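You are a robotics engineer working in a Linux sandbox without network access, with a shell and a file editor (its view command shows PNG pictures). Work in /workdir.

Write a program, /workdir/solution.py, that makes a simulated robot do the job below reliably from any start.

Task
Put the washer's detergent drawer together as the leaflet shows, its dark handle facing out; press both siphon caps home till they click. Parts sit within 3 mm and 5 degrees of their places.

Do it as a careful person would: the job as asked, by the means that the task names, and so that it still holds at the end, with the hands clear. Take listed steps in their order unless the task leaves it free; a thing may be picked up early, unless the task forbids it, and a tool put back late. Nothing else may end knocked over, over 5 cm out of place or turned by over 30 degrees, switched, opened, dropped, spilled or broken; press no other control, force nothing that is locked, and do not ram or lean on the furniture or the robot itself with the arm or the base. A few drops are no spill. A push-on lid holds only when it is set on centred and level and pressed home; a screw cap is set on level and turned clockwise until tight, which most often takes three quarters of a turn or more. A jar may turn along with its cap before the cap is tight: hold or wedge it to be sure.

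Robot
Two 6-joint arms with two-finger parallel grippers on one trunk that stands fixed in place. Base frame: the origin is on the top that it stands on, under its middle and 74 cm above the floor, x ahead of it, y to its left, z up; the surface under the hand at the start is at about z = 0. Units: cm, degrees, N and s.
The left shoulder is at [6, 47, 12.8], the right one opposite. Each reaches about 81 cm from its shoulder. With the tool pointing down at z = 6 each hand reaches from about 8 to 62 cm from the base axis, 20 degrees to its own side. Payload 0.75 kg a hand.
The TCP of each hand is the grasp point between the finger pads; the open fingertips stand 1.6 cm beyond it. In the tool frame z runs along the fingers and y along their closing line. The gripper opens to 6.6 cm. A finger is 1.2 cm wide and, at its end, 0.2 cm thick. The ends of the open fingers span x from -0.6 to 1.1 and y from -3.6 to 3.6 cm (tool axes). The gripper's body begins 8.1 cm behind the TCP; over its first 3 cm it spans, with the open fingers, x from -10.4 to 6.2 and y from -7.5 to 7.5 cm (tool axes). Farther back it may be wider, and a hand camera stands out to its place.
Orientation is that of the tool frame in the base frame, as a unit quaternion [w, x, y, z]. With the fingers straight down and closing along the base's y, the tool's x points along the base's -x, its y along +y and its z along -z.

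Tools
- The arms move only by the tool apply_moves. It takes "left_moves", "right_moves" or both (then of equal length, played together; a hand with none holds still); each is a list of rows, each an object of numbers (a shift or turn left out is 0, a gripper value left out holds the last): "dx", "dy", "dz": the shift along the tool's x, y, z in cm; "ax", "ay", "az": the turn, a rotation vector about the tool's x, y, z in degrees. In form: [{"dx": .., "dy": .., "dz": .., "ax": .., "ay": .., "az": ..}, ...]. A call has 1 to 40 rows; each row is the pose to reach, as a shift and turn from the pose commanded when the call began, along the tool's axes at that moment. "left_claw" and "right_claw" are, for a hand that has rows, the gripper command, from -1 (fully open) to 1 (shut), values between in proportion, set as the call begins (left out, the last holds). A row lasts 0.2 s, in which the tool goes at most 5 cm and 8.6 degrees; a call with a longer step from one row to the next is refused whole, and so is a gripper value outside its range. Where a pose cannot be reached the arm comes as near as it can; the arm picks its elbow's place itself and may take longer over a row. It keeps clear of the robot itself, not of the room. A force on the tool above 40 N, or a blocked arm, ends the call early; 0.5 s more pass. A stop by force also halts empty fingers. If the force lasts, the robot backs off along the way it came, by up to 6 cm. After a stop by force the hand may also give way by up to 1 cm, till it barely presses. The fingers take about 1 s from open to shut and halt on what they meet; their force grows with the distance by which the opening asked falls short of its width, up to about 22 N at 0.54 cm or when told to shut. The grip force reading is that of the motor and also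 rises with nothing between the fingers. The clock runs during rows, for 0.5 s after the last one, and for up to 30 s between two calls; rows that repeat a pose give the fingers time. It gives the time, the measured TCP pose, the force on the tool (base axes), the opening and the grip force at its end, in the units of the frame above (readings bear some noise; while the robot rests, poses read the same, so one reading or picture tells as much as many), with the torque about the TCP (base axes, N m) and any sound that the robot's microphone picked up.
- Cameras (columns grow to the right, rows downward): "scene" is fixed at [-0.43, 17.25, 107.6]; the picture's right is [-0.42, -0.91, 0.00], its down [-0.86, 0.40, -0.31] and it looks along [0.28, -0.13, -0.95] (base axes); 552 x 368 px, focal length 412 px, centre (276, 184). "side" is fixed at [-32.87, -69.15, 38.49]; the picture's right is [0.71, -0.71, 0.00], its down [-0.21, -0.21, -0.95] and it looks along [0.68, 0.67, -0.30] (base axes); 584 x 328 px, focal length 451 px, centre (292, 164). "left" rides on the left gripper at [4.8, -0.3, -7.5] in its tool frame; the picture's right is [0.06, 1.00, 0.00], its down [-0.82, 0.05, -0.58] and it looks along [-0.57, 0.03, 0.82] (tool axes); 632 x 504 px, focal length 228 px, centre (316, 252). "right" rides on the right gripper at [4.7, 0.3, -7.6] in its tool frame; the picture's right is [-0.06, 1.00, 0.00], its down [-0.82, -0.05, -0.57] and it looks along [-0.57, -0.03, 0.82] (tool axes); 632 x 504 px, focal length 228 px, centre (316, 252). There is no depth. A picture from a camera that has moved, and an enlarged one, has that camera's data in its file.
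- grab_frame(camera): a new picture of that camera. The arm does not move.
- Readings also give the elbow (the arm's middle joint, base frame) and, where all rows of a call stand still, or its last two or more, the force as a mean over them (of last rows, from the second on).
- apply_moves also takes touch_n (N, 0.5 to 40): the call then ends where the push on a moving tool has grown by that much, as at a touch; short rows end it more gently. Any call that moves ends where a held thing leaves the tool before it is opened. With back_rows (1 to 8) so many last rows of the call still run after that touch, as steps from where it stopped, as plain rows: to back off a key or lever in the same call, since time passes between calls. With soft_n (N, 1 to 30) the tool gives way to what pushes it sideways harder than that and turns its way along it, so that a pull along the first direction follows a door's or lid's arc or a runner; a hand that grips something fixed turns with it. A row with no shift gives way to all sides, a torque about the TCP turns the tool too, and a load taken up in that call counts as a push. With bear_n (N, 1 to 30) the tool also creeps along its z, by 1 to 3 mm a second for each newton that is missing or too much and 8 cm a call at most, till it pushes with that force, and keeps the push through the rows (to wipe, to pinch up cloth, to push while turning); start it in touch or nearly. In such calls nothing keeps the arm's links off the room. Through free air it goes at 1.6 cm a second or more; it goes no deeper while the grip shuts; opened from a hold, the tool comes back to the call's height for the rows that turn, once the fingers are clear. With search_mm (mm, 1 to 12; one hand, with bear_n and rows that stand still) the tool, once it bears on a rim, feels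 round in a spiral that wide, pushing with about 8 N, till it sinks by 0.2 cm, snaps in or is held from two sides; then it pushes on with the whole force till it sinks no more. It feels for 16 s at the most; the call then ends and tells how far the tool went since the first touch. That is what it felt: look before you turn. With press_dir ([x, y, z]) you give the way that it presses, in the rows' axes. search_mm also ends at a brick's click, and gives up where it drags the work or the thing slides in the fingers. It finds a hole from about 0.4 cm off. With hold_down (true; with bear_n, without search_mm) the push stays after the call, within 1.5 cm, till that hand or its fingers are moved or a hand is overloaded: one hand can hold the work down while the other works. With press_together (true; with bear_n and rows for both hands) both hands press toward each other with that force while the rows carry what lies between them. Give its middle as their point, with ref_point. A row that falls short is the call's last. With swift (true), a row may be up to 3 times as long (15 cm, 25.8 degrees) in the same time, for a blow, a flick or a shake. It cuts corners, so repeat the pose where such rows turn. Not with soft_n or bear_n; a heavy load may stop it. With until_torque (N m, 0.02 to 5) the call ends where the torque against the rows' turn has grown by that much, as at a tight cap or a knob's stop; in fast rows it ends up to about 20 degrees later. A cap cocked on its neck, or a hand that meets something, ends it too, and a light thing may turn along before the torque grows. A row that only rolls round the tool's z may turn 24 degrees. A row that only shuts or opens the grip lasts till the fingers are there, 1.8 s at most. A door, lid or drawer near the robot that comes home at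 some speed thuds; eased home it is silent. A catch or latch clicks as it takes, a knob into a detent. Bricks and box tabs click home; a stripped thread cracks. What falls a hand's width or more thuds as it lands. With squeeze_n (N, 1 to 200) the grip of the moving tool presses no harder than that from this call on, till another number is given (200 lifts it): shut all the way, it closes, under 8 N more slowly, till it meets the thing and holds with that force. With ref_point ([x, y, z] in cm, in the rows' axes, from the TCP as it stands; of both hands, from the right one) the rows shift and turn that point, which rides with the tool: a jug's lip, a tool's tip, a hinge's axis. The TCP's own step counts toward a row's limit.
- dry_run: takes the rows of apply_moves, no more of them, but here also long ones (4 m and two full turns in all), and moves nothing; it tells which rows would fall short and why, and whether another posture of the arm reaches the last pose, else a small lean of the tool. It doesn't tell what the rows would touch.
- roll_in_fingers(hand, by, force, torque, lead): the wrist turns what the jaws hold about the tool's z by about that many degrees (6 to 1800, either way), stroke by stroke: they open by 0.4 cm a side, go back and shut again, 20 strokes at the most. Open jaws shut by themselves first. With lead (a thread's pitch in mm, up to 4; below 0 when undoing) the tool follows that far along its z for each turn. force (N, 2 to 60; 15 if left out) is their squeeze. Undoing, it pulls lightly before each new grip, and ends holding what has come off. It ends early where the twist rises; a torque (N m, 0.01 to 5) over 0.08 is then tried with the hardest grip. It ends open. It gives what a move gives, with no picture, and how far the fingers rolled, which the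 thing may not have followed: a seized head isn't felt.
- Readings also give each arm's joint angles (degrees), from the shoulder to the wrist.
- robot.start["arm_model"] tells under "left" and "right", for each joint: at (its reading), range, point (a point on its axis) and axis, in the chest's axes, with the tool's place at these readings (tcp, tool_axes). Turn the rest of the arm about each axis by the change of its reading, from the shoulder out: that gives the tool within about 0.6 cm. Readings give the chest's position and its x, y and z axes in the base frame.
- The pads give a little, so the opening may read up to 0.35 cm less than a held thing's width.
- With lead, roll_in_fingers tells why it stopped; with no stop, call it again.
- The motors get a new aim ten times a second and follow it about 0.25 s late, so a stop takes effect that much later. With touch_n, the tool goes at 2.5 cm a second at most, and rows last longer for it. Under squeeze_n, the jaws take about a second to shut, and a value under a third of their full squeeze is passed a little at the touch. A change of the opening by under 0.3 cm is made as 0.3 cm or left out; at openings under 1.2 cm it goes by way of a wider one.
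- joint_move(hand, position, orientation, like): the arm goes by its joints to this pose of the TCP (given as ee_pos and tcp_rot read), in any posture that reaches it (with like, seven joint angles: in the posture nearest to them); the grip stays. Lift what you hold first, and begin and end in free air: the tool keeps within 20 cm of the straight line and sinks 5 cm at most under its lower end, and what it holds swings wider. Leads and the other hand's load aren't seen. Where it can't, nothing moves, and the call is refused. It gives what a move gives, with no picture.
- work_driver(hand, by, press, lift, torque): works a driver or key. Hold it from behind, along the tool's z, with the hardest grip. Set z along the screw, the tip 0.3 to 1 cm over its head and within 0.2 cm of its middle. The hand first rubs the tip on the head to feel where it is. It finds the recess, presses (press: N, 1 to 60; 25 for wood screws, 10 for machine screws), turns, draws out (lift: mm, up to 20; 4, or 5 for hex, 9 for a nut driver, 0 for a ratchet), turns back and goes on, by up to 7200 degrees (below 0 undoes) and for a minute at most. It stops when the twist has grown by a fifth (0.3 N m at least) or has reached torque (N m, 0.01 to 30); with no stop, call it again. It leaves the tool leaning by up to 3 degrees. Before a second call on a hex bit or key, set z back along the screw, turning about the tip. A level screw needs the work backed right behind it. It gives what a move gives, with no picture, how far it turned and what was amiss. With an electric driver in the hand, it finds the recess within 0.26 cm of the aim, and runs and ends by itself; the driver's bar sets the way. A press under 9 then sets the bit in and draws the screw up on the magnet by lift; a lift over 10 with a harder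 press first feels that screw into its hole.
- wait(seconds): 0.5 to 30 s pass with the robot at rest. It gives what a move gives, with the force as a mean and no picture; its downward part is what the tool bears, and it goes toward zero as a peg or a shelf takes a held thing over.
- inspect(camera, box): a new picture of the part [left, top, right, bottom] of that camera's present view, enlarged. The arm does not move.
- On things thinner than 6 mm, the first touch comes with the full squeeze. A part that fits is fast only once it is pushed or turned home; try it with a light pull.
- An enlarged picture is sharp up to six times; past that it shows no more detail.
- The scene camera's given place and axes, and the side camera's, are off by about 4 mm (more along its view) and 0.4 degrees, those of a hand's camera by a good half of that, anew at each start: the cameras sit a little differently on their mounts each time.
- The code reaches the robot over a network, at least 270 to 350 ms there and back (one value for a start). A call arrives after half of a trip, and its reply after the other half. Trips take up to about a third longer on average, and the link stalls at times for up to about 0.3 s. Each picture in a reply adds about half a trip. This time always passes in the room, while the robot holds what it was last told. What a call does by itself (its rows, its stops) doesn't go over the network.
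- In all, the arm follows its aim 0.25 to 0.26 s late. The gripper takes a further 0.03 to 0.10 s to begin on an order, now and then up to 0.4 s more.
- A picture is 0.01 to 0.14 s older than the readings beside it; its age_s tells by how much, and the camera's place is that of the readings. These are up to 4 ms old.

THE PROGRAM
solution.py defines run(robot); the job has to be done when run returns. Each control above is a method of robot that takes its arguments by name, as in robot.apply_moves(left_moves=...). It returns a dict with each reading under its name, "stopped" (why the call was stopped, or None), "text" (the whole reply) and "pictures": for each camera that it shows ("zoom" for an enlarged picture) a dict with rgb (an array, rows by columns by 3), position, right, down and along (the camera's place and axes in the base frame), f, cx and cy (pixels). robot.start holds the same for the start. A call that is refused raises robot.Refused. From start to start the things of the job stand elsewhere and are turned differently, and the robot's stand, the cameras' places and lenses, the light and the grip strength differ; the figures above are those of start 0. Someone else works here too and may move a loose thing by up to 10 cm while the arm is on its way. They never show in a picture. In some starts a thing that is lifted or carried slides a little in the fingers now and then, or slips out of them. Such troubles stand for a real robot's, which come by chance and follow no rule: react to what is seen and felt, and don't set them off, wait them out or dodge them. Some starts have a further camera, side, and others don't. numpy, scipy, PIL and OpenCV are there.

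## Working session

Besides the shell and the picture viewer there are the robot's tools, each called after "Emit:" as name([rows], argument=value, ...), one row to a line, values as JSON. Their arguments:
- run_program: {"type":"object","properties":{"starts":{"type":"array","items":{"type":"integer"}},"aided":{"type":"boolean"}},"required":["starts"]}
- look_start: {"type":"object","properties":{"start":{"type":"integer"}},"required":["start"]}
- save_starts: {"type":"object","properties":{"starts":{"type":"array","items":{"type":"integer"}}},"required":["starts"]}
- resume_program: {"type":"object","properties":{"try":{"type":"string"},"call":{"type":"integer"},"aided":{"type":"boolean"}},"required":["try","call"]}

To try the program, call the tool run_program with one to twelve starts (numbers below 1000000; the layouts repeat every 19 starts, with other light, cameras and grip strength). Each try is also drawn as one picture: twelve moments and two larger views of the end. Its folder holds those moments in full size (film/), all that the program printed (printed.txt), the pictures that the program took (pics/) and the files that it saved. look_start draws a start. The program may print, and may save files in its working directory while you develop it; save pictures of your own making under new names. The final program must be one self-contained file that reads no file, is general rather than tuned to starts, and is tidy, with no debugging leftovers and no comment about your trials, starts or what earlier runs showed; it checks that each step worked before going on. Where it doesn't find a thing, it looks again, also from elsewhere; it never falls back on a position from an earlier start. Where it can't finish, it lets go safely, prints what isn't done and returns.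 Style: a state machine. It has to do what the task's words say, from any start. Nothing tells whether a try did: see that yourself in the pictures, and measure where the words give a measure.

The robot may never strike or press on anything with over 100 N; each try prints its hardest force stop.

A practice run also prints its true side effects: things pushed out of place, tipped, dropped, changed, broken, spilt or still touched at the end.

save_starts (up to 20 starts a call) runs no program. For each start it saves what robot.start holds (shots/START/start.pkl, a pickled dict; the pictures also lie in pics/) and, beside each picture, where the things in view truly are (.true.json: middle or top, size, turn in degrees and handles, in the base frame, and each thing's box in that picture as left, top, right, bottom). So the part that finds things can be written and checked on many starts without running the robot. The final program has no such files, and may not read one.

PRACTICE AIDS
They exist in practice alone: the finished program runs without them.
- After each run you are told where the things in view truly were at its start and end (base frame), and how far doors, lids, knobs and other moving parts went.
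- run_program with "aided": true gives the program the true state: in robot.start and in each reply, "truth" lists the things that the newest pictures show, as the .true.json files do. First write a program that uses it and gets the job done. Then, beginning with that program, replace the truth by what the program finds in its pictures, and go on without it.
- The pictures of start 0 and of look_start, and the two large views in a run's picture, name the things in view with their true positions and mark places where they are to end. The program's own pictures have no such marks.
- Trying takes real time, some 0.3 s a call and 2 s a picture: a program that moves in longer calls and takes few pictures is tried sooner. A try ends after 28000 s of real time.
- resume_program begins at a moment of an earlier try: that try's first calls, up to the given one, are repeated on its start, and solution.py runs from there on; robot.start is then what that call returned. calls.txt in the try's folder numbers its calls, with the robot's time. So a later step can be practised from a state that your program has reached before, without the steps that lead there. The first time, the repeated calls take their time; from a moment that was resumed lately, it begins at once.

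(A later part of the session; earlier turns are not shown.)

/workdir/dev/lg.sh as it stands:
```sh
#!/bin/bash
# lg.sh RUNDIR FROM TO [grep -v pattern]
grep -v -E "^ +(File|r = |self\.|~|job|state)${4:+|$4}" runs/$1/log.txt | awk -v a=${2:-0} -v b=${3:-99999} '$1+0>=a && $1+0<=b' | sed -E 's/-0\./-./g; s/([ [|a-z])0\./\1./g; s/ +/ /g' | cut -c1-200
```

```bash
cd /workdir; dev/lg.sh 017_start0 93; echo; dev/lg.sh 017_start5 85 999 'at \[' ; echo;  dev/lg.sh 017_start6 60 999 'at \[|confirm'; dev/lg.sh 017_start12 55
```

```text
 93 205 creep [.21 .18]
 93 205 observe [.00 -.10 .09|.2 -.0 -.0] grip drift [-.05 -.02 .07|-.1 .1 -.0] 42:l dr.91 bl.52 | 43:r dr.98 bl.86
 97 225 creep [.27 .26]
 100 228 reply apply_moves {'heard': 'snap'} None
 100 230 PUSH 8 [ .05 -.53] [1.9, 2.6, 17.7]
 101 231 PUSH 14 [ .01 -.52] [.7, 1.5, 22.4]
 102 232 PUSH 20 [ .01 -.52] [1.2, 2.6, 26.0]
 103 234 PUSH 26 [ .01 -.53] [2.8, 4.6, 34.0]
 104 234 reply apply_moves {'stops so far': '1, the hardest at 43 N', 'stopped in row 3 (right hand)': 'the force on the tool passed its limit at 43 N (the readings are from after the stop); the comma
 104 235 !! press the right arm was stopped: stopped in row 3 (right hand): the force on the tool passed its limit at 43 N (the readings are from after the stop); the commanded pose is now the measure
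 104 235 Traceback (most recent call last):
 104 235 
 104 235 calls 104 real 273 seated 1

 86 209 creep [.29 .17]
 87 209 creep [.1 .08]
 87 209 observe [-.07 .01 3.07|.4 .1 -.2] grip [-.06 -.06 -.10|-.3 .6 -.2] drift [.01 -.01 -.17|-.1 .1 .1] 43:r dr.87 bl.46 | 44:l dr.97 bl.89
 92 214 creep [.29 .36]
 93 214 creep [.15 .1 ]
 93 214 observe [.06 .02 3.53|.2 .5 -.0] grip [-.11 -.07 .06|-.2 .1 -.1] drift [-.04 -.02 -.08|-.1 .1 .1] 45:r dr.87 bl.45 | 46:l dr.97 bl.90
 95 218 creep [.32 .22]
 96 218 creep [.15 .11]
 96 218 observe [-.11 -.01 3.03|.5 -2.7 .0] grip [-.11 -.07 -.14|-.2 3.7 -.1] drift [.00 -.10 -.16|-.1 .2 .1] 47:r dr.83 bl.57 | 48:l dr.96 bl.93
 99 222 creep [.28 .23]
 100 222 creep [.16 .11]
 100 222 observe [.07 .01 3.40|.4 -1.0 .0] grip [-.16 -.07 -.05|.1 4.9 .3] drift [-.04 -.10 -.08|-.2 .2 -.0] 49:r dr.82 bl.63 | 50:l dr.97 bl.95
 104 227 creep [.26 .28]
 105 227 creep [.15 .08]
 105 227 observe [.06 -.05 1.05|-.0 -.3 -.1] grip [-.15 -.07 -.10|.1 5.2 .3] drift [-.02 -.12 -.13|-.2 .3 .1] 51:r dr.74 bl.53 | 52:l dr.97 bl.92
 109 233 creep [.31 .22]
 110 233 creep [.11 .06]
 110 233 observe [-.03 -.04 .05|.4 .3 .0] grip drift [-.04 -.16 -.08|-.1 .2 .1] 53:r dr.91 bl.71 | 54:l dr.98 bl.92
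 114 249 creep [.07 .1 ]
 118 254 reply apply_moves {'heard': 'snap'} None
 118 255 PUSH 8 [ .07 -.39] [3.4, -1.3, 11.7]
 119 257 PUSH 14 [ .19 -.39] [8.0, -6.2, 21.0]
 120 258 PUSH 20 [ .56 -.43] [7.2, -3.0, 25.0]
 121 260 PUSH 26 [ .9 -.44] [13.8, -10.6, 34.3]
 122 260 reply apply_moves {'stops so far': '1, the hardest at 40 N', 'stopped in row 4 (left hand)': 'the force on the tool passed its limit at 40 N (the readings are from after the stop); the comman
 122 261 !! press the left arm was stopped: stopped in row 4 (left hand): the force on the tool passed its limit at 40 N (the readings are from after the stop); the commanded pose is now the measured 
 122 261 Traceback (most recent call last):
 122 261 
 122 261 calls 122 real 304 seated 1

 68 177 TAKE seat blue cap right cost 2.6 lean 43>47
 71 185 creep [.15 .07]
 71 185 look_at blue cap [ 24.4 -26.9 -70.8] drift [.03 .05 -.01|-.0 .1 -.0] 37:r bl.90
 73 187 creep [.18 .08]
 73 187 look_at blue cap [ 24.4 -26.8 -70.9] drift [.05 .05 -.05|-.0 .1 -.0] 38:r bl.89
 75 191 take opening 1.97 slip [.11 .00 -.04|.0 -.1 .0] 
 81 214 creep [.18 .14]
 82 214 creep [.17 .12]
 82 214 observe [.09 .09 5.71|-.6 -.9 .0] grip [.11 .03 .06|.5 -.0 -.6] drift [.09 -.13 -.07|-.0 -.2 -.0] 39:r dr.98 bl.89 | 40:l dr.94 bl.84
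 86 219 creep [.14 .23]
 87 219 creep [.14 .12]
 87 219 observe [.09 -.13 3.06|-.3 .1 .2] grip [.10 .01 .06|.3 .4 -.4] drift [.06 -.07 -.04|-.1 -.0 -.1] 41:r dr.97 bl.85 | 42:l dr.93 bl.86
 90 223 creep [.17 .14]
 91 223 creep [.14 .13]
 91 223 observe [-.10 .01 3.08|-.4 .8 -.5] grip [.09 .02 .05|.5 .5 -.5] drift [.09 -.12 -.08|.0 -.2 .0] 43:r dr.97 bl.79 | 44:l dr.93 bl.88
 93 226 creep [.2 .32]
 94 226 creep [.13 .14]
 94 226 observe [-.08 -.05 3.86|.1 .1 .3] grip [.08 .01 .07|.4 .7 -.5] drift [-.14 -.16 -.13|.1 -.1 -.4] 45:r dr.97 bl.84 | 46:l dr.92 bl.91
 102 236 creep [.17 .19]
 103 236 creep [.17 .12]
 103 236 observe [-.21 .10 3.19|-.3 1.3 -.6] grip [.09 .01 .06|.3 .5 -.4] drift [-.01 -.13 -.02|-.2 -.1 -.3] 47:r dr.97 bl.82 | 48:l dr.93 bl.89
 107 241 creep [.19 .21]
 108 241 creep [.13 .19]
 108 241 observe [.06 -.09 3.52|-.3 -.3 -.1] grip [.09 .02 .06|.3 .5 -.4] drift [-.00 -.10 .02|-.3 -.2 -.3] 49:r dr.96 bl.82 | 50:l dr.93 bl.88
 111 245 creep [.18 .14]
 112 245 creep [.14 .06]
 112 245 observe [-.07 -.03 2.23|-.2 .3 -.5] grip [-.50 .03 -.50|.5 .3 -.6] drift [.05 -.04 -.04|-.1 -.2 -.2] 51:r dr.97 bl.51 | 52:l dr.91 bl.79
 114 249 creep [.15 .08]
 115 249 creep [.14 .12]
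 115 249 observe [-.03 -.04 4.56|.1 .6 .1] grip [.07 -.00 .07|.2 1.0 -.1] drift [-.01 -.05 -.03|-.1 -.1 -.2] 53:r dr.97 bl.88 | 54:l dr.93 bl.81
 123 259 creep [.2 .18]
 124 259 creep [.14 .06]
 124 259 observe [-.06 -.01 2.38|-.2 -.3 -.4] grip [-.35 .02 -.45|.4 .0 -.3] drift [.05 .03 .07|-.2 -.1 -.1] 55:r dr.97 bl.54 | 56:l dr.93 bl.77
 129 265 creep [.19 .22]
 130 265 creep [.14 .06]
 130 265 observe [-.20 .02 4.25|-.1 1.1 .4] grip [.08 -.00 .06|.1 .8 -.1] drift [-.07 -.12 .09|-.5 -.1 -.5] 57:r dr.97 bl.90 | 58:l dr.93 bl.84
 140 277 creep [.3 .15]
 141 277 creep [.12 .08]
 141 277 observe [.03 -.03 1.02|.1 -.2 -.2] grip [.08 .02 .10|.1 .5 -.0] drift [.07 -.10 .23|-.6 -.1 -.3] 59:r dr.90 bl.67 | 60:l dr.88 bl.83
 145 283 creep [.19 .15]
 146 283 creep [.12 .09]
 146 283 observe [-.01 -.06 .12|.4 -.3 .0] grip drift [-.14 -.18 .04|-.6 -.0 -.6] 61:r dr.95 bl.92 | 62:l dr.93 bl.93
 150 299 creep [.22 .14]
 153 304 PUSH 8 [ .02 -.35] [-1.7, 2.9, 6.8]
 154 304 reply apply_moves {'heard': 'snap'} None
 154 306 PUSH 14 [ .04 -.44] [2.7, -3.2, 15.7]
 155 307 PUSH 20 [ . -.45] [1.6, -1.3, 18.5]
 156 308 PUSH 26 [ .02 -.46] [7.2, -8.1, 30.0]
 157 310 PUSH 32 [ .03 -.47] [6.7, -9.0, 37.6]
 158 313 press 63:l dr.94 bl.44
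 164 329 creep [.21 .11]
 164 329 look_at green cap [46.5 4.6 56.3] drift [-.21 -.03 -.08|.0 -.0 .0] 67:l gr.77
 164 329 examine green cap [ 46.5 4.6 -123.7] 
 164 329 TAKE park green cap left cost 9.0 lean 20>20
 167 337 creep [.23 .12]
 167 337 look_at green cap [ 46.6 4.6 -123.6] drift [-.06 -.02 .04|-.0 -.0 -.0] 68:l gr.96
 169 339 creep [.27 .21]
 169 339 look_at green cap [ 46.7 4.6 -123.6] drift [-.09 -.02 .08|-.0 -.1 -.0] 69:l gr.96
 174 345 take opening 1.93 slip [.25 .00 -.33|.0 .4 .0] 
 186 374 TAKE seat green cap left cost 2.6 lean 43>47
 189 381 creep [.11 .18]
 189 381 look_at green cap [12.6 26.1 23. ] drift [-.06 -.03 .05|.0 -.0 .0] 73:l gr.95
 191 384 creep [.15 .2 ]
 191 384 look_at green cap [12.6 26. 22.9] drift [-.00 -.03 -.02|.0 .0 .0] 74:l gr.91
 194 389 take opening 1.99 slip [.08 .00 .03|.0 -.2 .0] 
 199 407 creep [.17 .13]
 200 407 creep [.07 .09]
 200 407 observe [-.50 .08 5.44|-1.1 -.1 .2] grip [-.03 -.00 .16|.1 1.1 .1] drift [.17 .11 .10|.3 .1 -.1] 75:l dr.96 gr.89 | 76:r dr.97 gr.94
 204 412 creep [.23 .21]
 205 412 creep [.07 .19]
 205 412 observe [-.06 .06 3.39|.1 1.3 .2] grip [.02 -.02 .13|.0 .2 .2] drift [.00 .16 .02|.1 .1 .1] 77:l dr.97 gr.89 | 78:r dr.97 gr.84
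 208 416 creep [.17 .14]
 209 416 creep [.11 .13]
 209 416 observe [.23 .13 3.19|-.1 -1.1 .3] grip [.04 -.04 .10|-.2 .2 .6] drift [.13 .10 .08|.3 .1 .1] 79:l dr.95 gr.92 | 80:r dr.98 gr.92
 214 422 creep [.2 .05]
 215 422 creep [.08 .01]
 215 422 observe [.03 -.04 3.59|.5 -.3 .1] grip [.02 -.00 .11|.2 .4 .1] drift [.14 .06 .11|.2 .1 .1] 81:l dr.97 gr.90 | 82:r dr.97 gr.91
 217 425 creep [.18 .2 ]
 218 425 creep [.09 .03]
 218 425 observe [.08 .19 3.18|-.5 -.8 .6] grip [.02 -.03 .10|-.0 .7 .5] drift [.14 .08 .07|.2 .1 .0] 83:l dr.96 gr.93 | 84:r dr.98 gr.89
 220 428 creep [.19 .06]
 221 428 creep [.09 .03]
 221 428 observe [-.01 -.07 3.83|.7 .1 -.0] grip [.02 -.00 .11|.3 .5 .1] drift [.12 .07 .06|.2 .2 .0] 85:l dr.97 gr.89 | 86:r dr.98 gr.91
 229 437 creep [.2 .14]
 230 437 creep [.07 .08]
 230 437 observe [.15 -.01 3.07|-.2 -.6 .1] grip [.02 -.00 .03|.0 .3 .3] drift [.17 .04 .01|.0 .1 -.1] 87:l dr.96 gr.87 | 88:r dr.97 gr.89
 235 443 creep [.18 .05]
 236 443 creep [.08 .09]
 236 443 observe [.24 .10 3.76|.2 .5 .0] grip [.05 -.00 .07|.3 -.2 .3] drift [.07 .05 .13|.2 .2 .2] 89:l dr.96 gr.92 | 90:r dr.98 gr.94
 244 453 creep [.53 .48]
 245 453 creep [.08 .07]
 245 453 observe [.03 -.19 2.45|-.2 -.8 .1] grip [.13 .02 .04|.3 -.2 .1] drift [.64 -.09 .35|.3 .2 -.2] 91:l dr.96 gr.75 | 92:r dr.97 gr.85
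 248 457 creep [.21 .13]
 249 457 creep [.08 .07]
 249 457 observe [.32 .05 4.00|-.3 -.9 -.6] grip [.01 -.02 .09|.1 .6 .6] drift [.08 .03 .26|.5 .3 .3] 93:l dr.96 gr.87 | 94:r dr.98 gr.87
 254 464 creep [.17 .12]
 255 464 creep [.1 .13]
 255 464 observe [-.00 -.07 1.12|1.1 1.1 .1] grip [.07 .07 .01|.7 -1.0 -.1] drift [.04 -.02 .17|.5 .0 .4] 95:l dr.96 gr.80 | 96:r dr.97 gr.86
 259 470 creep [.24 .04]
 260 470 creep [.08 .16]
 260 470 observe [-.02 -.18 .11|-.4 .9 -.0] grip drift [-.03 -.00 .12|.5 .0 .5] 97:l dr.98 gr.84 | 98:r dr.98 gr.76
 264 484 creep [.12 .08]
 266 486 reply apply_moves {'heard': 'snap'} None
 267 489 PUSH 8 [ .09 -.44] [3.1, -3.1, 13.6]
 268 490 PUSH 14 [ .15 -.44] [7.6, -10.4, 21.2]
 269 491 PUSH 20 [ .37 -.47] [5.2, -7.6, 27.0]
 270 491 reply apply_moves {'stops so far': '1, the hardest at 40 N', 'stopped in row 3 (left hand)': 'the force on the tool passed its limit at 40 N (the readings are from after the stop); the comman
 270 493 !! press the left arm was stopped: stopped in row 3 (left hand): the force on the tool passed its limit at 40 N (the readings are from after the stop); the commanded pose is now the measured 
 270 493 Traceback (most recent call last):
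 270 493 
 270 493 calls 270 real 621 seated 2
 62 168 confirm drawer True [ 34.4 2.8 -94.6] 32:s dr.99
 63 168 confirm blue cap True [ 44.9 -13.6 174. ] 33:s bl.97
 63 168 TAKE seat blue cap right cost 2.6 lean 36>54
 66 178 creep [.02 .11]
 66 178 !! look_at the blue cap is not where it was 34:r bl.01
 66 178 Traceback (most recent call last):
 66 178 
 66 178 calls 66 real 188 seated 0
```

```bash
cd /workdir && wc -l dev/p*.py dev/x_debug.py
```

```text
   10 dev/p00_head.py
   78 dev/p10_geom.py
   47 dev/p15_kin.py
   48 dev/p17_calib.py
  132 dev/p20_shapes.py
  164 dev/p25_things.py
  222 dev/p30_vision.py
  137 dev/p35_find.py
   74 dev/p40_room.py
  171 dev/p45_hand.py
  189 dev/p50_plan.py
  142 dev/p60_world.py
  246 dev/p70_skills.py
   68 dev/p80_machine.py
   96 dev/x_debug.py
 1824 total
```

```bash
cd /workdir && cat dev/p00_head.py dev/p10_geom.py dev/p15_kin.py dev/p17_calib.py
```

```text
import collections
import functools
import itertools
import math

import cv2
import numpy as np
from scipy.spatial.distance import cdist
from scipy.spatial.transform import Rotation

# ----------------------------------------------------------------------------
# Poses: 4 x 4 matrices in cm; angles are degrees unless a name says otherwise
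# ----------------------------------------------------------------------------

UP = np.array([0.0, 0.0, 1.0])


def unit(v):
    v = np.asarray(v, float)
    return v / np.maximum(np.linalg.norm(v, axis=-1, keepdims=True), 1e-12)


def pose(p=(0, 0, 0), R=None):
    T = np.eye(4)
    T[:3, 3] = p
    if R is not None:
        T[:3, :3] = R
    return T


def shift(x=0.0, y=0.0, z=0.0):
    return pose((x, y, z))


def turn(axis, angle):
    c, s = math.cos(math.radians(angle)), math.sin(math.radians(angle))
    i, j = {"x": (1, 2), "y": (2, 0), "z": (0, 1)}[axis]
    T = np.eye(4)
    T[i, i], T[i, j], T[j, i], T[j, j] = c, -s, s, c
    return T


def inv(T):
    return pose(-T[:3, :3].T @ T[:3, 3], T[:3, :3].T)


def carry(T, points):
    return np.asarray(points, float) @ T[:3, :3].T + T[:3, 3]


def from_twist(v):
    """The pose for a shift (cm) and a rotation vector (radians)."""
    return pose(v[:3], cv2.Rodrigues(np.array(v[3:], float))[0])


def to_twist(T):
    return np.r_[T[:3, 3], Rotation.from_matrix(T[:3, :3]).as_rotvec()]


def gap(A, B):
    """The distance and the angle between two poses."""
    v = to_twist(inv(A) @ B)
    return float(np.linalg.norm(v[:3])), math.degrees(np.linalg.norm(v[3:]))


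def yaw_of(T):
    return math.degrees(math.atan2(T[1, 0], T[0, 0]))


def wrap(angle):
    return (angle + 180.0) % 360.0 - 180.0


def angle_between(a, b):
    return math.degrees(math.acos(float(np.clip(unit(a) @ unit(b), -1, 1))))


def skew(v):
    return np.array([[0, -v[2], v[1]], [v[2], 0, -v[0]], [-v[1], v[0], 0]])


def adjoint(T):
    A = np.zeros((6, 6))
    A[:3, :3] = A[3:, 3:] = T[:3, :3]
    A[:3, 3:] = skew(T[:3, 3]) @ T[:3, :3]
    return A


# ----------------------------------------------------------------------------
# Kinematics of an arm
# ----------------------------------------------------------------------------

SHOULDER = np.array([6.0, 47.0, 12.8])
UPPER_ARM, FOREARM, HAND = np.array([6.0, 0.0, 30.0]), 30.0, 20.0
SIDE = {"left": -1, "right": 1}
# The waist stops short of its range: beyond this the arm meets the robot's body.
JOINT_LOW = np.array([-55.0, -70.0, 20.0, -120.0, 12.0, -168.0])
JOINT_HIGH = np.array([76.0, 66.0, 160.0, 120.0, 122.0, 168.0])
# About how far a degree of each joint moves the hand, in cm.
LEVERS = np.array([0.8, 0.8, 0.7, 0.35, 0.35, 0.15])


def headroom(q):
    return float(np.minimum(q - JOINT_LOW, JOINT_HIGH - q).min())


def shoulder(side):
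    return SHOULDER * (1, -SIDE[side], 1)


def chain(side, q):
    """The poses of the shoulder, the elbow, the wrist and the tool."""
    s = SIDE[side]
    base = pose(shoulder(side)) @ turn("z", s * q[0]) @ turn("y", q[1])
    elbow = base @ pose(UPPER_ARM) @ turn("y", q[2])
    wrist = elbow @ shift(z=FOREARM) @ turn("z", s * q[3]) @ turn("y", q[4])
    return base, elbow, wrist, wrist @ turn("z", s * q[5]) @ shift(z=HAND)


def joints_for(side, T):
    """The joint angles, elbow up, for a tool pose; None if it is too far off."""
    s, upper = SIDE[side], math.hypot(UPPER_ARM[0], UPPER_ARM[2])
    x, y, z = T[:3, 3] - HAND * T[:3, 2] - shoulder(side)
    reach = math.sqrt(x * x + y * y + z * z)
    if not 5 < reach < upper + FOREARM:
        return None
    waist, slope = math.degrees(math.atan2(y, x)), math.degrees(math.acos(z / reach))
    first = slope - math.degrees(math.acos((reach ** 2 + upper ** 2 - FOREARM ** 2) / (2 * reach * upper)))
    second = slope + math.degrees(math.acos((reach ** 2 + FOREARM ** 2 - upper ** 2) / (2 * reach * FOREARM)))
    lift = first - math.degrees(math.atan2(UPPER_ARM[0], UPPER_ARM[2]))
    R = (turn("z", waist) @ turn("y", second))[:3, :3].T @ T[:3, :3]
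    roll, pitch, spin = math.atan2(R[1, 2], R[0, 2]), math.acos(min(1, max(-1, R[2, 2]))), math.atan2(R[2, 1], -R[2, 0])
    return np.array([s * waist, lift, second - lift, s * math.degrees(roll), math.degrees(pitch), s * math.degrees(spin)])


class Calibration:
    """How an arm truly stands for given readings: offsets of its joints, base and camera."""

    PRIOR = np.r_[np.full(6, 2.5), 0.7, 0.7, 0.3, np.full(3, 0.22), np.radians(np.full(3, 0.25))]
    NOISE = np.r_[np.full(3, 0.1), np.radians(np.full(3, 0.17))]

    def __init__(self, side, mount):
        self.side, self.told_mount = side, mount
        self.offsets, self.covariance = np.zeros(15), np.diag(self.PRIOR ** 2)
        self.sightings = []

    def mount(self):
        return self.told_mount @ from_twist(self.offsets[9:])

    def links(self, q):
        return [shift(*self.offsets[6:9]) @ T for T in chain(self.side, q + self.offsets[:6])]

    def camera(self, q):
        return self.links(q)[3] @ self.mount()

    def readings_for(self, T):
        q = joints_for(self.side, shift(*-self.offsets[6:9]) @ T)
        return None if q is None else q - self.offsets[:6]

    def _slopes(self, q):
        back, kept = inv(self.camera(q)), self.offsets
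        columns = []
        for nudge in 1e-4 * np.eye(len(kept)):
            self.offsets = kept + nudge
            columns.append(to_twist(back @ self.camera(q)) / 1e-4)
        self.offsets = kept
        return np.array(columns).T

    def doubt(self, q):
        """The covariance of the camera's pose at these readings."""
        J = self._slopes(q)
        return J @ self.covariance @ J.T + np.diag(self.NOISE ** 2)

    def learn(self, q, camera, covariance):
        """Take in where the camera was found to be at these readings."""
        self.sightings.append((q, camera, np.linalg.inv(covariance + np.diag(self.NOISE ** 2))))
        for _ in range(2):
            H, b = np.diag(self.PRIOR ** -2.0), -self.offsets / self.PRIOR ** 2
            for joints, seen, weight in self.sightings:
                J = self._slopes(joints)
                H, b = H + J.T @ weight @ J, b + J.T @ weight @ to_twist(inv(self.camera(joints)) @ seen)
            self.covariance = np.linalg.inv(H)
            self.offsets = self.offsets + self.covariance @ b
```

```bash
cd /workdir && cat dev/p20_shapes.py dev/p25_things.py
```

```text
# ----------------------------------------------------------------------------
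# Shapes of the parts
# ----------------------------------------------------------------------------

def block(x0, x1, y0, y1, z0, z1):
    return np.array([[x0, y0, z0], [x1, y1, z1]], float)


def slab(x, y, size_x, size_y, z0, z1):
    return block(x - size_x / 2, x + size_x / 2, y - size_y / 2, y + size_y / 2, z0, z1)


BEVEL = 0.04


class Shape:
    """A part of one colour, made of blocks and upright rods, with points along its edges.

    `blocks` give edges except within `blanks`, `hiders` only hide what is behind them,
    `rods` are (x, y, radius, z0, z1) and `marks` are (block, face normal, colour) patches.
    """

    def __init__(self, colour, blocks=(), hiders=(), rods=(), marks=(), blanks=(), step=0.25):
        self.colour, self.rods, self.step, self.blanks = colour, list(rods), step, list(blanks)
        self.solid = np.array(list(blocks) + list(hiders)).reshape(-1, 2, 3)
        self.boxes = np.array(list(self.solid) + [slab(x, y, 2 * r, 2 * r, a, b) for x, y, r, a, b in rods])
        self.bounds = np.array([self.boxes[:, 0].min(0), self.boxes[:, 1].max(0)])
        self.middle = self.bounds.mean(0)
        rims = [[x + r * math.cos(a), y + r * math.sin(a), z] for x, y, r, *ends in rods for z in ends
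                for a in np.arange(8) * math.pi / 4]
        self.corners = np.array([c for box in self.solid for c in itertools.product(*box.T)] + rims)
        found = [self._block_edges(b) for b in blocks] + [self._mark_edges(*m) for m in marks]
        found = [edge for edges in found for edge in edges]
        self.edges = [np.concatenate(c) for c in zip(*found)] if found else None

    def _line(self, box, axis, corner):
        count = max(2, round((box[1, axis] - box[0, axis]) / self.step))
        points = np.tile(corner, (count, 1))
        points[:, axis] = box[0, axis] + (np.arange(count) + 0.5) / count * (box[1, axis] - box[0, axis])
        return points

    def _filled(self, points):
        p, boxes = points[:, None], np.array(list(self.solid) + self.blanks)
        return ((p > boxes[:, 0]) & (p < boxes[:, 1])).all(2).any(1)

    def _block_edges(self, box):
        """Per outer edge: points, the normals of its two faces, and no mark colour."""
        for a, b, c in ((0, 1, 2), (1, 2, 0), (2, 0, 1)):
            for sb, sc in itertools.product((0, 1), (0, 1)):
                corner = np.zeros(3)
                corner[b], corner[c] = box[sb, b], box[sc, c]
                n1, n2 = np.eye(3)[b] * (2 * sb - 1), np.eye(3)[c] * (2 * sc - 1)
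                p = self._line(box, a, corner)
                p = p[~(self._filled(p + 0.02 * (n1 - n2)) | self._filled(p + 0.02 * (n2 - n1)))]
                yield p, np.tile(n1, (len(p), 1)), np.tile(n2, (len(p), 1)), np.full(len(p), "", "U6")

    def _mark_edges(self, box, normal, colour):
        """Per side of a patch: points, its normal, the way out of it, and its colour."""
        c = int(np.argmax(np.abs(normal)))
        for a, b in itertools.permutations([i for i in range(3) if i != c]):
            if box[1, a] - box[0, a] < 0.5:
                continue
            for sb in (0, 1):
                corner = np.zeros(3)
                corner[b], corner[c] = box[sb, b], box[int(normal[c] > 0), c]
                p = self._line(box, a, corner)
                out = np.eye(3)[b] * (2 * sb - 1)
                yield p, np.tile(normal, (len(p), 1)), np.tile(out, (len(p), 1)), np.full(len(p), colour, "U6")

    def outline(self, eye):
        """Edges facing an eye: points, tangents, ways outward, kinds and colours.

        The kind is 0 at an outline, 1 at a crease under a top face and 2 at a mark.
        """
        found = []
        if self.edges is not None:
            p, n1, n2, mark = self.edges
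            ray = unit(eye - p)
            f1, f2 = (ray * n1).sum(1), (ray * n2).sum(1)
            is_mark = mark != ""
            crease = (np.minimum(f1, f2) > 0) & ~is_mark
            swap = np.where(crease, n2[:, 2] > 0.5, (f2 > f1) & ~is_mark)
            face, out = np.where(swap[:, None], n2, n1), np.where(swap[:, None], n1, n2)
            facing = np.where(swap, f2, f1)
            keep = (facing > 0.1) & ~(crease & ((face[:, 2] < 0.5) | (np.minimum(f1, f2) < 0.08)))
            kind = np.where(is_mark, 2, crease.astype(int))
            colour = np.where(is_mark, mark, self.colour)
            found.append([v[keep] for v in (p, np.cross(n1, n2), out, kind, colour)])
        for rod in self.rods:
            p, tangent, out = self._rod_outline(rod, eye)
            found.append([p, tangent, out, np.zeros(len(p), int), np.full(len(p), self.colour, "U6")])
        return [np.concatenate(c) for c in zip(*found)]

    def _rod_outline(self, rod, eye):
        x, y, r, z0, z1 = rod
        axis = np.array([x, y, 0.0])
        away = eye - axis
        heading = math.atan2(away[1], away[0])
        half = math.acos(min(1.0, r / max(math.hypot(away[0], away[1]), 1e-6)))
        pieces = []
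        heights = np.arange(z0 + 0.3, z1 - 0.25, self.step / 2)
        for a in (heading - half, heading + half) if half > 0 else ():
            out = np.tile([math.cos(a), math.sin(a), 0.0], (len(heights), 1))
            pieces.append((axis + r * out + heights[:, None] * UP, np.tile(UP, (len(heights), 1)), out))
        a = np.arange(0, 2 * math.pi, self.step / 2 / r)
        radial = np.c_[np.cos(a), np.sin(a), 0 * a]
        for z, sign in ((z0, -1), (z1, 1)):
            p = axis + r * radial + z * UP
            side_seen, end_seen = ((eye - p) * radial).sum(1) > 0, sign * (eye[2] - z) > 0
            keep = side_seen != end_seen
            out = unit(radial + sign * UP)
            pieces.append(((p - BEVEL * out)[keep], np.cross(UP, radial)[keep], out[keep]))
        return [np.concatenate(c) for c in zip(*pieces)]

    def hit(self, eye, points):
        """How far toward each point, as a fraction of the way, a ray from the eye meets the shape."""
        ray = points - eye
        ray = np.where(np.abs(ray) < 1e-9, 1e-9, ray)
        first = np.full(len(points), np.inf)
        for lo, hi in self.solid:
            a, b = (lo - eye) / ray, (hi - eye) / ray
            enter, leave = np.minimum(a, b).max(1), np.maximum(a, b).min(1)
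            first = np.where((enter < leave) & (enter > 0), np.minimum(first, enter), first)
        for x, y, r, z0, z1 in self.rods:
            e = eye[:2] - (x, y)
            qa, qb = (ray[:, :2] ** 2).sum(1), ray[:, :2] @ e
            root = np.sqrt(np.maximum(qb ** 2 - qa * (e @ e - (r - 0.03) ** 2), 0))
            a, b = (z0 + 0.05 - eye[2]) / ray[:, 2], (z1 - 0.05 - eye[2]) / ray[:, 2]
            enter = np.maximum((-qb - root) / qa, np.minimum(a, b))
            leave = np.minimum((-qb + root) / qa, np.maximum(a, b))
            first = np.where((enter < leave) & (enter > 0), np.minimum(first, enter), first)
        return first
# ----------------------------------------------------------------------------
# The things of the job
# ----------------------------------------------------------------------------

FLOOR, RIM, LEDGE = 0.4, 4.4, 0.6
DIVIDER_X, BAY_X = 2.7, {"blue": 0.0, "green": 5.5}
POST_Y, POST_TOP, INSERT_Y, GATE_X, GATE_Y, PEG_Y, PEG_TOP = 6.3, 3.5, -4.0, -5.75, 1.0, -10.95, 3.2
CAP_RADIUS, CAP_LENGTH, PLATE_HEIGHT = 1.05, 5.6, 5.8
HOLDER_FLOOR, HOLDER_PITCH = 0.8, 4.5
LEAFLET_LEAN, LEAFLET_DEPTH = 30.0, 19.0
FINGERTIP, FULL_OPENING = 1.6, 6.6
HALF_TURN = turn("z", 180)
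SWIVELS = (0, -14, 14, -28, 28)


def tool_down(yaw, lean=0.0):
    """The tool pointing down; a lean moves the wrist toward `yaw` and raises the camera's side."""
    return turn("z", yaw) @ turn("y", 180 + lean)


def with_tip_at(tip, attitude):
    return pose(tip) @ attitude @ shift(z=-FINGERTIP)


class Grip:
    """A tool pose in a thing's frame, and the width that the fingers close on."""

    def __init__(self, T, width):
        self.T, self.width = T, width
        self.wide, self.loose = min(FULL_OPENING, width + 2.6), min(FULL_OPENING, width + 1.4)


def top_grips(place, width, leans):
    """Grips across the y of `place`, with the lower corner of the fingertips at its origin."""
    leans = sorted({sign * lean for lean in leans for sign in (-1, 1)})
    return [Grip(place @ with_tip_at(0.6 * abs(math.sin(math.radians(lean))) * UP, tool_down(yaw, lean)), width)
            for lean in leans for yaw in (0, 180)]


# The side that tells which way round a part lies: its normal, dark spots on lighter ground, and the turn that hides it.
Face = collections.namedtuple("Face", "normal spots ground backward")


class Node:
    """Something with a pose: a camera, or a thing."""

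    def __init__(self, T=None):
        self.T = None if T is None else T.copy()


class Thing(Node):
    """Something on the table. Its pose is None while it is not known.

    `rest` is its pose when it rests at the origin, `twins` are the turns that leave it
    alike, and `lookalikes` the moves that leave its outline much alike. It is sought
    within the range of `yaws`.
    """

    def __init__(self, name, shape, grips=(), rest=np.eye(4), twins=(np.eye(4),), lookalikes=(), yaws=(0, 180)):
        super().__init__()
        self.name, self.shape, self.grips = name, shape, grips
        self.rest, self.twins, self.lookalikes, self.yaws = rest, twins, lookalikes, yaws
        self.radius = np.linalg.norm(np.ptp(shape.bounds, axis=0)) / 2

    def middle(self):
        return carry(self.T, self.shape.middle)


class Part(Thing):
    """A thing that goes into the drawer.

    `seat` is its place in the drawer's frame, `entry` the height above that at which
    it first meets the drawer and `let_go` the height at which the fingers open.
    `swivels` are the angles by which closing fingers may turn it on the table.
    """

    def __init__(self, name, shape, grips, seat, entry, let_go=0.0, swivels=(0,), face=None, **more):
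        super().__init__(name, shape, grips, **more)
        self.seat, self.entry, self.let_go, self.swivels, self.face = seat, entry, let_go, swivels, face
        self.seated = self.examined = self.lifted = False
        self.T_in_drawer = None
        (x0, y0, _), (x1, y1, _) = shape.bounds
        self.feet = np.array([[x0, 0, 0], [x1, 0, 0], [0, y0, 0], [0, y1, 0]])


def make_drawer():
    """Origin under the middle of the tub; y runs from the front to the back."""
    tub = [block(-8.5, -8.2, -10, 10, 0, RIM), block(8.2, 8.5, -10, 10, 0, RIM),
           block(-8.2, 8.2, -10, -9.7, 0, RIM), block(-8.2, 8.2, 9.7, 10, 0, RIM),
           block(-7, 7, -12.1, -10, 0, LEDGE)]
    hiders = [block(-8.2, 8.2, -9.7, 9.7, 0, FLOOR), slab(-3.4, GATE_Y, 0.8, 1.0, 0, RIM),
              slab(-7.9, GATE_Y, 0.6, 1.0, 0, RIM)]
    hiders += [slab(x, y, 1.0, 0.6, 0, RIM - 0.05) for x in (-DIVIDER_X, DIVIDER_X) for y in (-9.4, 9.4)]
    hiders += [slab(x, POST_Y, 1.0, 1.0, 0, POST_TOP) for x in BAY_X.values()]
    hiders += [slab(x, INSERT_Y + y, 3.2, 0.3, 0, 1.2) for x in BAY_X.values() for y in (-2.9, 2.9)]
    hiders += [slab(x, PEG_Y, 0.9, 0.9, 0, PEG_TOP) for x in (-5, 5)]
    marks = [(slab(x, 1.9, 2.4, 1.4, 0, FLOOR + 0.02), UP, colour) for colour, x in BAY_X.items()]
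    marks += [(slab(x, 0, 0.23, 17.6, 0, FLOOR + 0.02), UP, "line") for x in (-DIVIDER_X, DIVIDER_X)]
    places = [shift(x, y, RIM - 1.2) @ turn("z", 90) for x, y in ((-8.35, -3), (-8.35, 4), (8.35, 1.5))]
    places += [shift(x, y, RIM - 1.2) for x in (-5.6, 0) for y in (-9.85, 9.85)]
    grips = [grip for place in places for grip in top_grips(place, 0.3, (0, 15, 30))]
    lookalikes = [shift(y=-1.0), HALF_TURN, shift(y=-1.0) @ HALF_TURN, shift(y=-2.1) @ HALF_TURN]
    return Thing("drawer", Shape("white", tub, hiders, marks=marks, step=0.3), grips, lookalikes=lookalikes, yaws=(0, 360))


def make_leaflet():
    """A sheet that leans back toward its y."""
    shape = Shape("white", [block(-21, 21, 0, 0.2, 0, 30.4)], step=0.6)
    return Thing("leaflet", shape, rest=turn("x", -LEAFLET_LEAN), yaws=(-135, -45))


def make_holder():
    bars = [slab(0, y + side, 10, 0.8, 0, 2.2) for y in (-HOLDER_PITCH, 0, HOLDER_PITCH) for side in (-0.6, 0.6)]
    return Thing("holder", Shape("wood", hiders=[slab(0, 0, 10, 12, 0, HOLDER_FLOOR)] + bars))


def make_plate(name, colour, length, tab, seat):
    cuts = [slab(x, 0, 0.8, 0.4, -0.02, 0.4) for x in (-length / 2 + 0.05, length / 2 - 0.05)]
    shape = Shape(colour, [slab(0, 0, length, 0.3, 0, 4.0), slab(0, 0, tab, 0.3, 4.0, PLATE_HEIGHT)],
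                  step=0.25 if length > 10 else 0.12, blanks=cuts)
    grips = top_grips(shift(z=4.35), 0.3, (0, 12, 24, 36))
    return Part(name, shape, grips, seat, RIM - FLOOR, rest=shift(z=HOLDER_FLOOR), twins=(np.eye(4), HALF_TURN))


def make_insert(name, colour):
    walls = [slab(x, 0, 0.28, 5.4, 0, 3.8) for x in (-2.31, 2.31)]
    walls += [slab(0, y, 4.34, 0.28, 0, 3.8) for y in (-2.56, 2.56)]
    hiders = [slab(0, 0, 4.4, 4.9, 0, 0.3), slab(0, 0, 4.4, 0.4, 0, 3.8)]
    shape = Shape(colour, walls + [slab(0, 0, 2.6, 0.4, 3.8, 5.8)], hiders, step=0.15)
    grips = top_grips(shift(z=4.25), 0.4, (0, 12, 24, 36, 46, 55))
    grips += top_grips(shift(z=2.2) @ turn("z", 90), 4.9, (46, 55, 62))
    seat = shift(BAY_X[colour], INSERT_Y, FLOOR)
    return Part(name, shape, grips, seat, PLATE_HEIGHT, swivels=SWIVELS, twins=(np.eye(4), HALF_TURN),
                lookalikes=[turn("z", 90)])


def make_fascia():
    """The handle is on the side of -y."""
    shape = Shape("white", [slab(0, 0, 19.0, 1.8, 0, 6.0)], [block(-5.5, 5.5, -1.3, -0.9, 3.0, 4.4)])
    grips = top_grips(shift(z=4.3), 1.8, (0, 12, 24, 36, 46))
    along = np.arange(-4.5, 5, 1.0)
    spots, ground = (np.array([[x, y, z] for x in along]) for y, z in ((-1.2, 3.9), (-0.92, 5.4)))
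    face = Face(np.array([0, -1.0, 0]), spots, ground, HALF_TURN)
    return Part("fascia", shape, grips, shift(0, PEG_Y, LEDGE), RIM - LEDGE, face=face)


def make_cap(colour):
    """Origin in the middle of the mouth; z runs to the closed end, and x down when it lies."""
    shape = Shape(colour, rods=[(0, 0, CAP_RADIUS, 0, CAP_LENGTH)], step=0.2)
    grips = [Grip(shift(z=4.3 if slant < 60 else 2.8) @ tool_down(yaw, lean) @ shift(z=0.55 - FINGERTIP), 2 * CAP_RADIUS)
             for slant in (40, 47, 54, 70, 90, 110, 130) for yaw, lean in ((0, -slant), (180, slant))]
    ring = np.array([[math.cos(a), math.sin(a), 0.0] for a in np.arange(12) * math.pi / 6])
    face = Face(-UP, 0.25 * ring, 0.83 * ring, shift(z=CAP_LENGTH) @ turn("x", 180))
    return Part(f"{colour} cap", shape, grips, shift(BAY_X[colour], POST_Y, FLOOR), POST_TOP - FLOOR, 1.2, SWIVELS, face,
                rest=shift(-CAP_LENGTH / 2, 0, CAP_RADIUS) @ turn("y", 90), twins=[turn("z", a) for a in range(0, 360, 15)])


def make_parts():
    """The parts in the order of the leaflet."""
    dividers = [make_plate(f"{name} divider", "grey", 19.2, 4.0, shift(x, 0, FLOOR) @ turn("z", 90))
                for name, x in (("right", DIVIDER_X), ("left", -DIVIDER_X))]
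    gate = make_plate("gate", "yellow", 4.8, 2.4, shift(GATE_X, GATE_Y, FLOOR))
    inserts = [make_insert("softener insert", "blue"), make_insert("bleach insert", "green")]
    return [make_cap("blue"), make_cap("green"), *dividers, gate, *inserts, make_fascia()]
```

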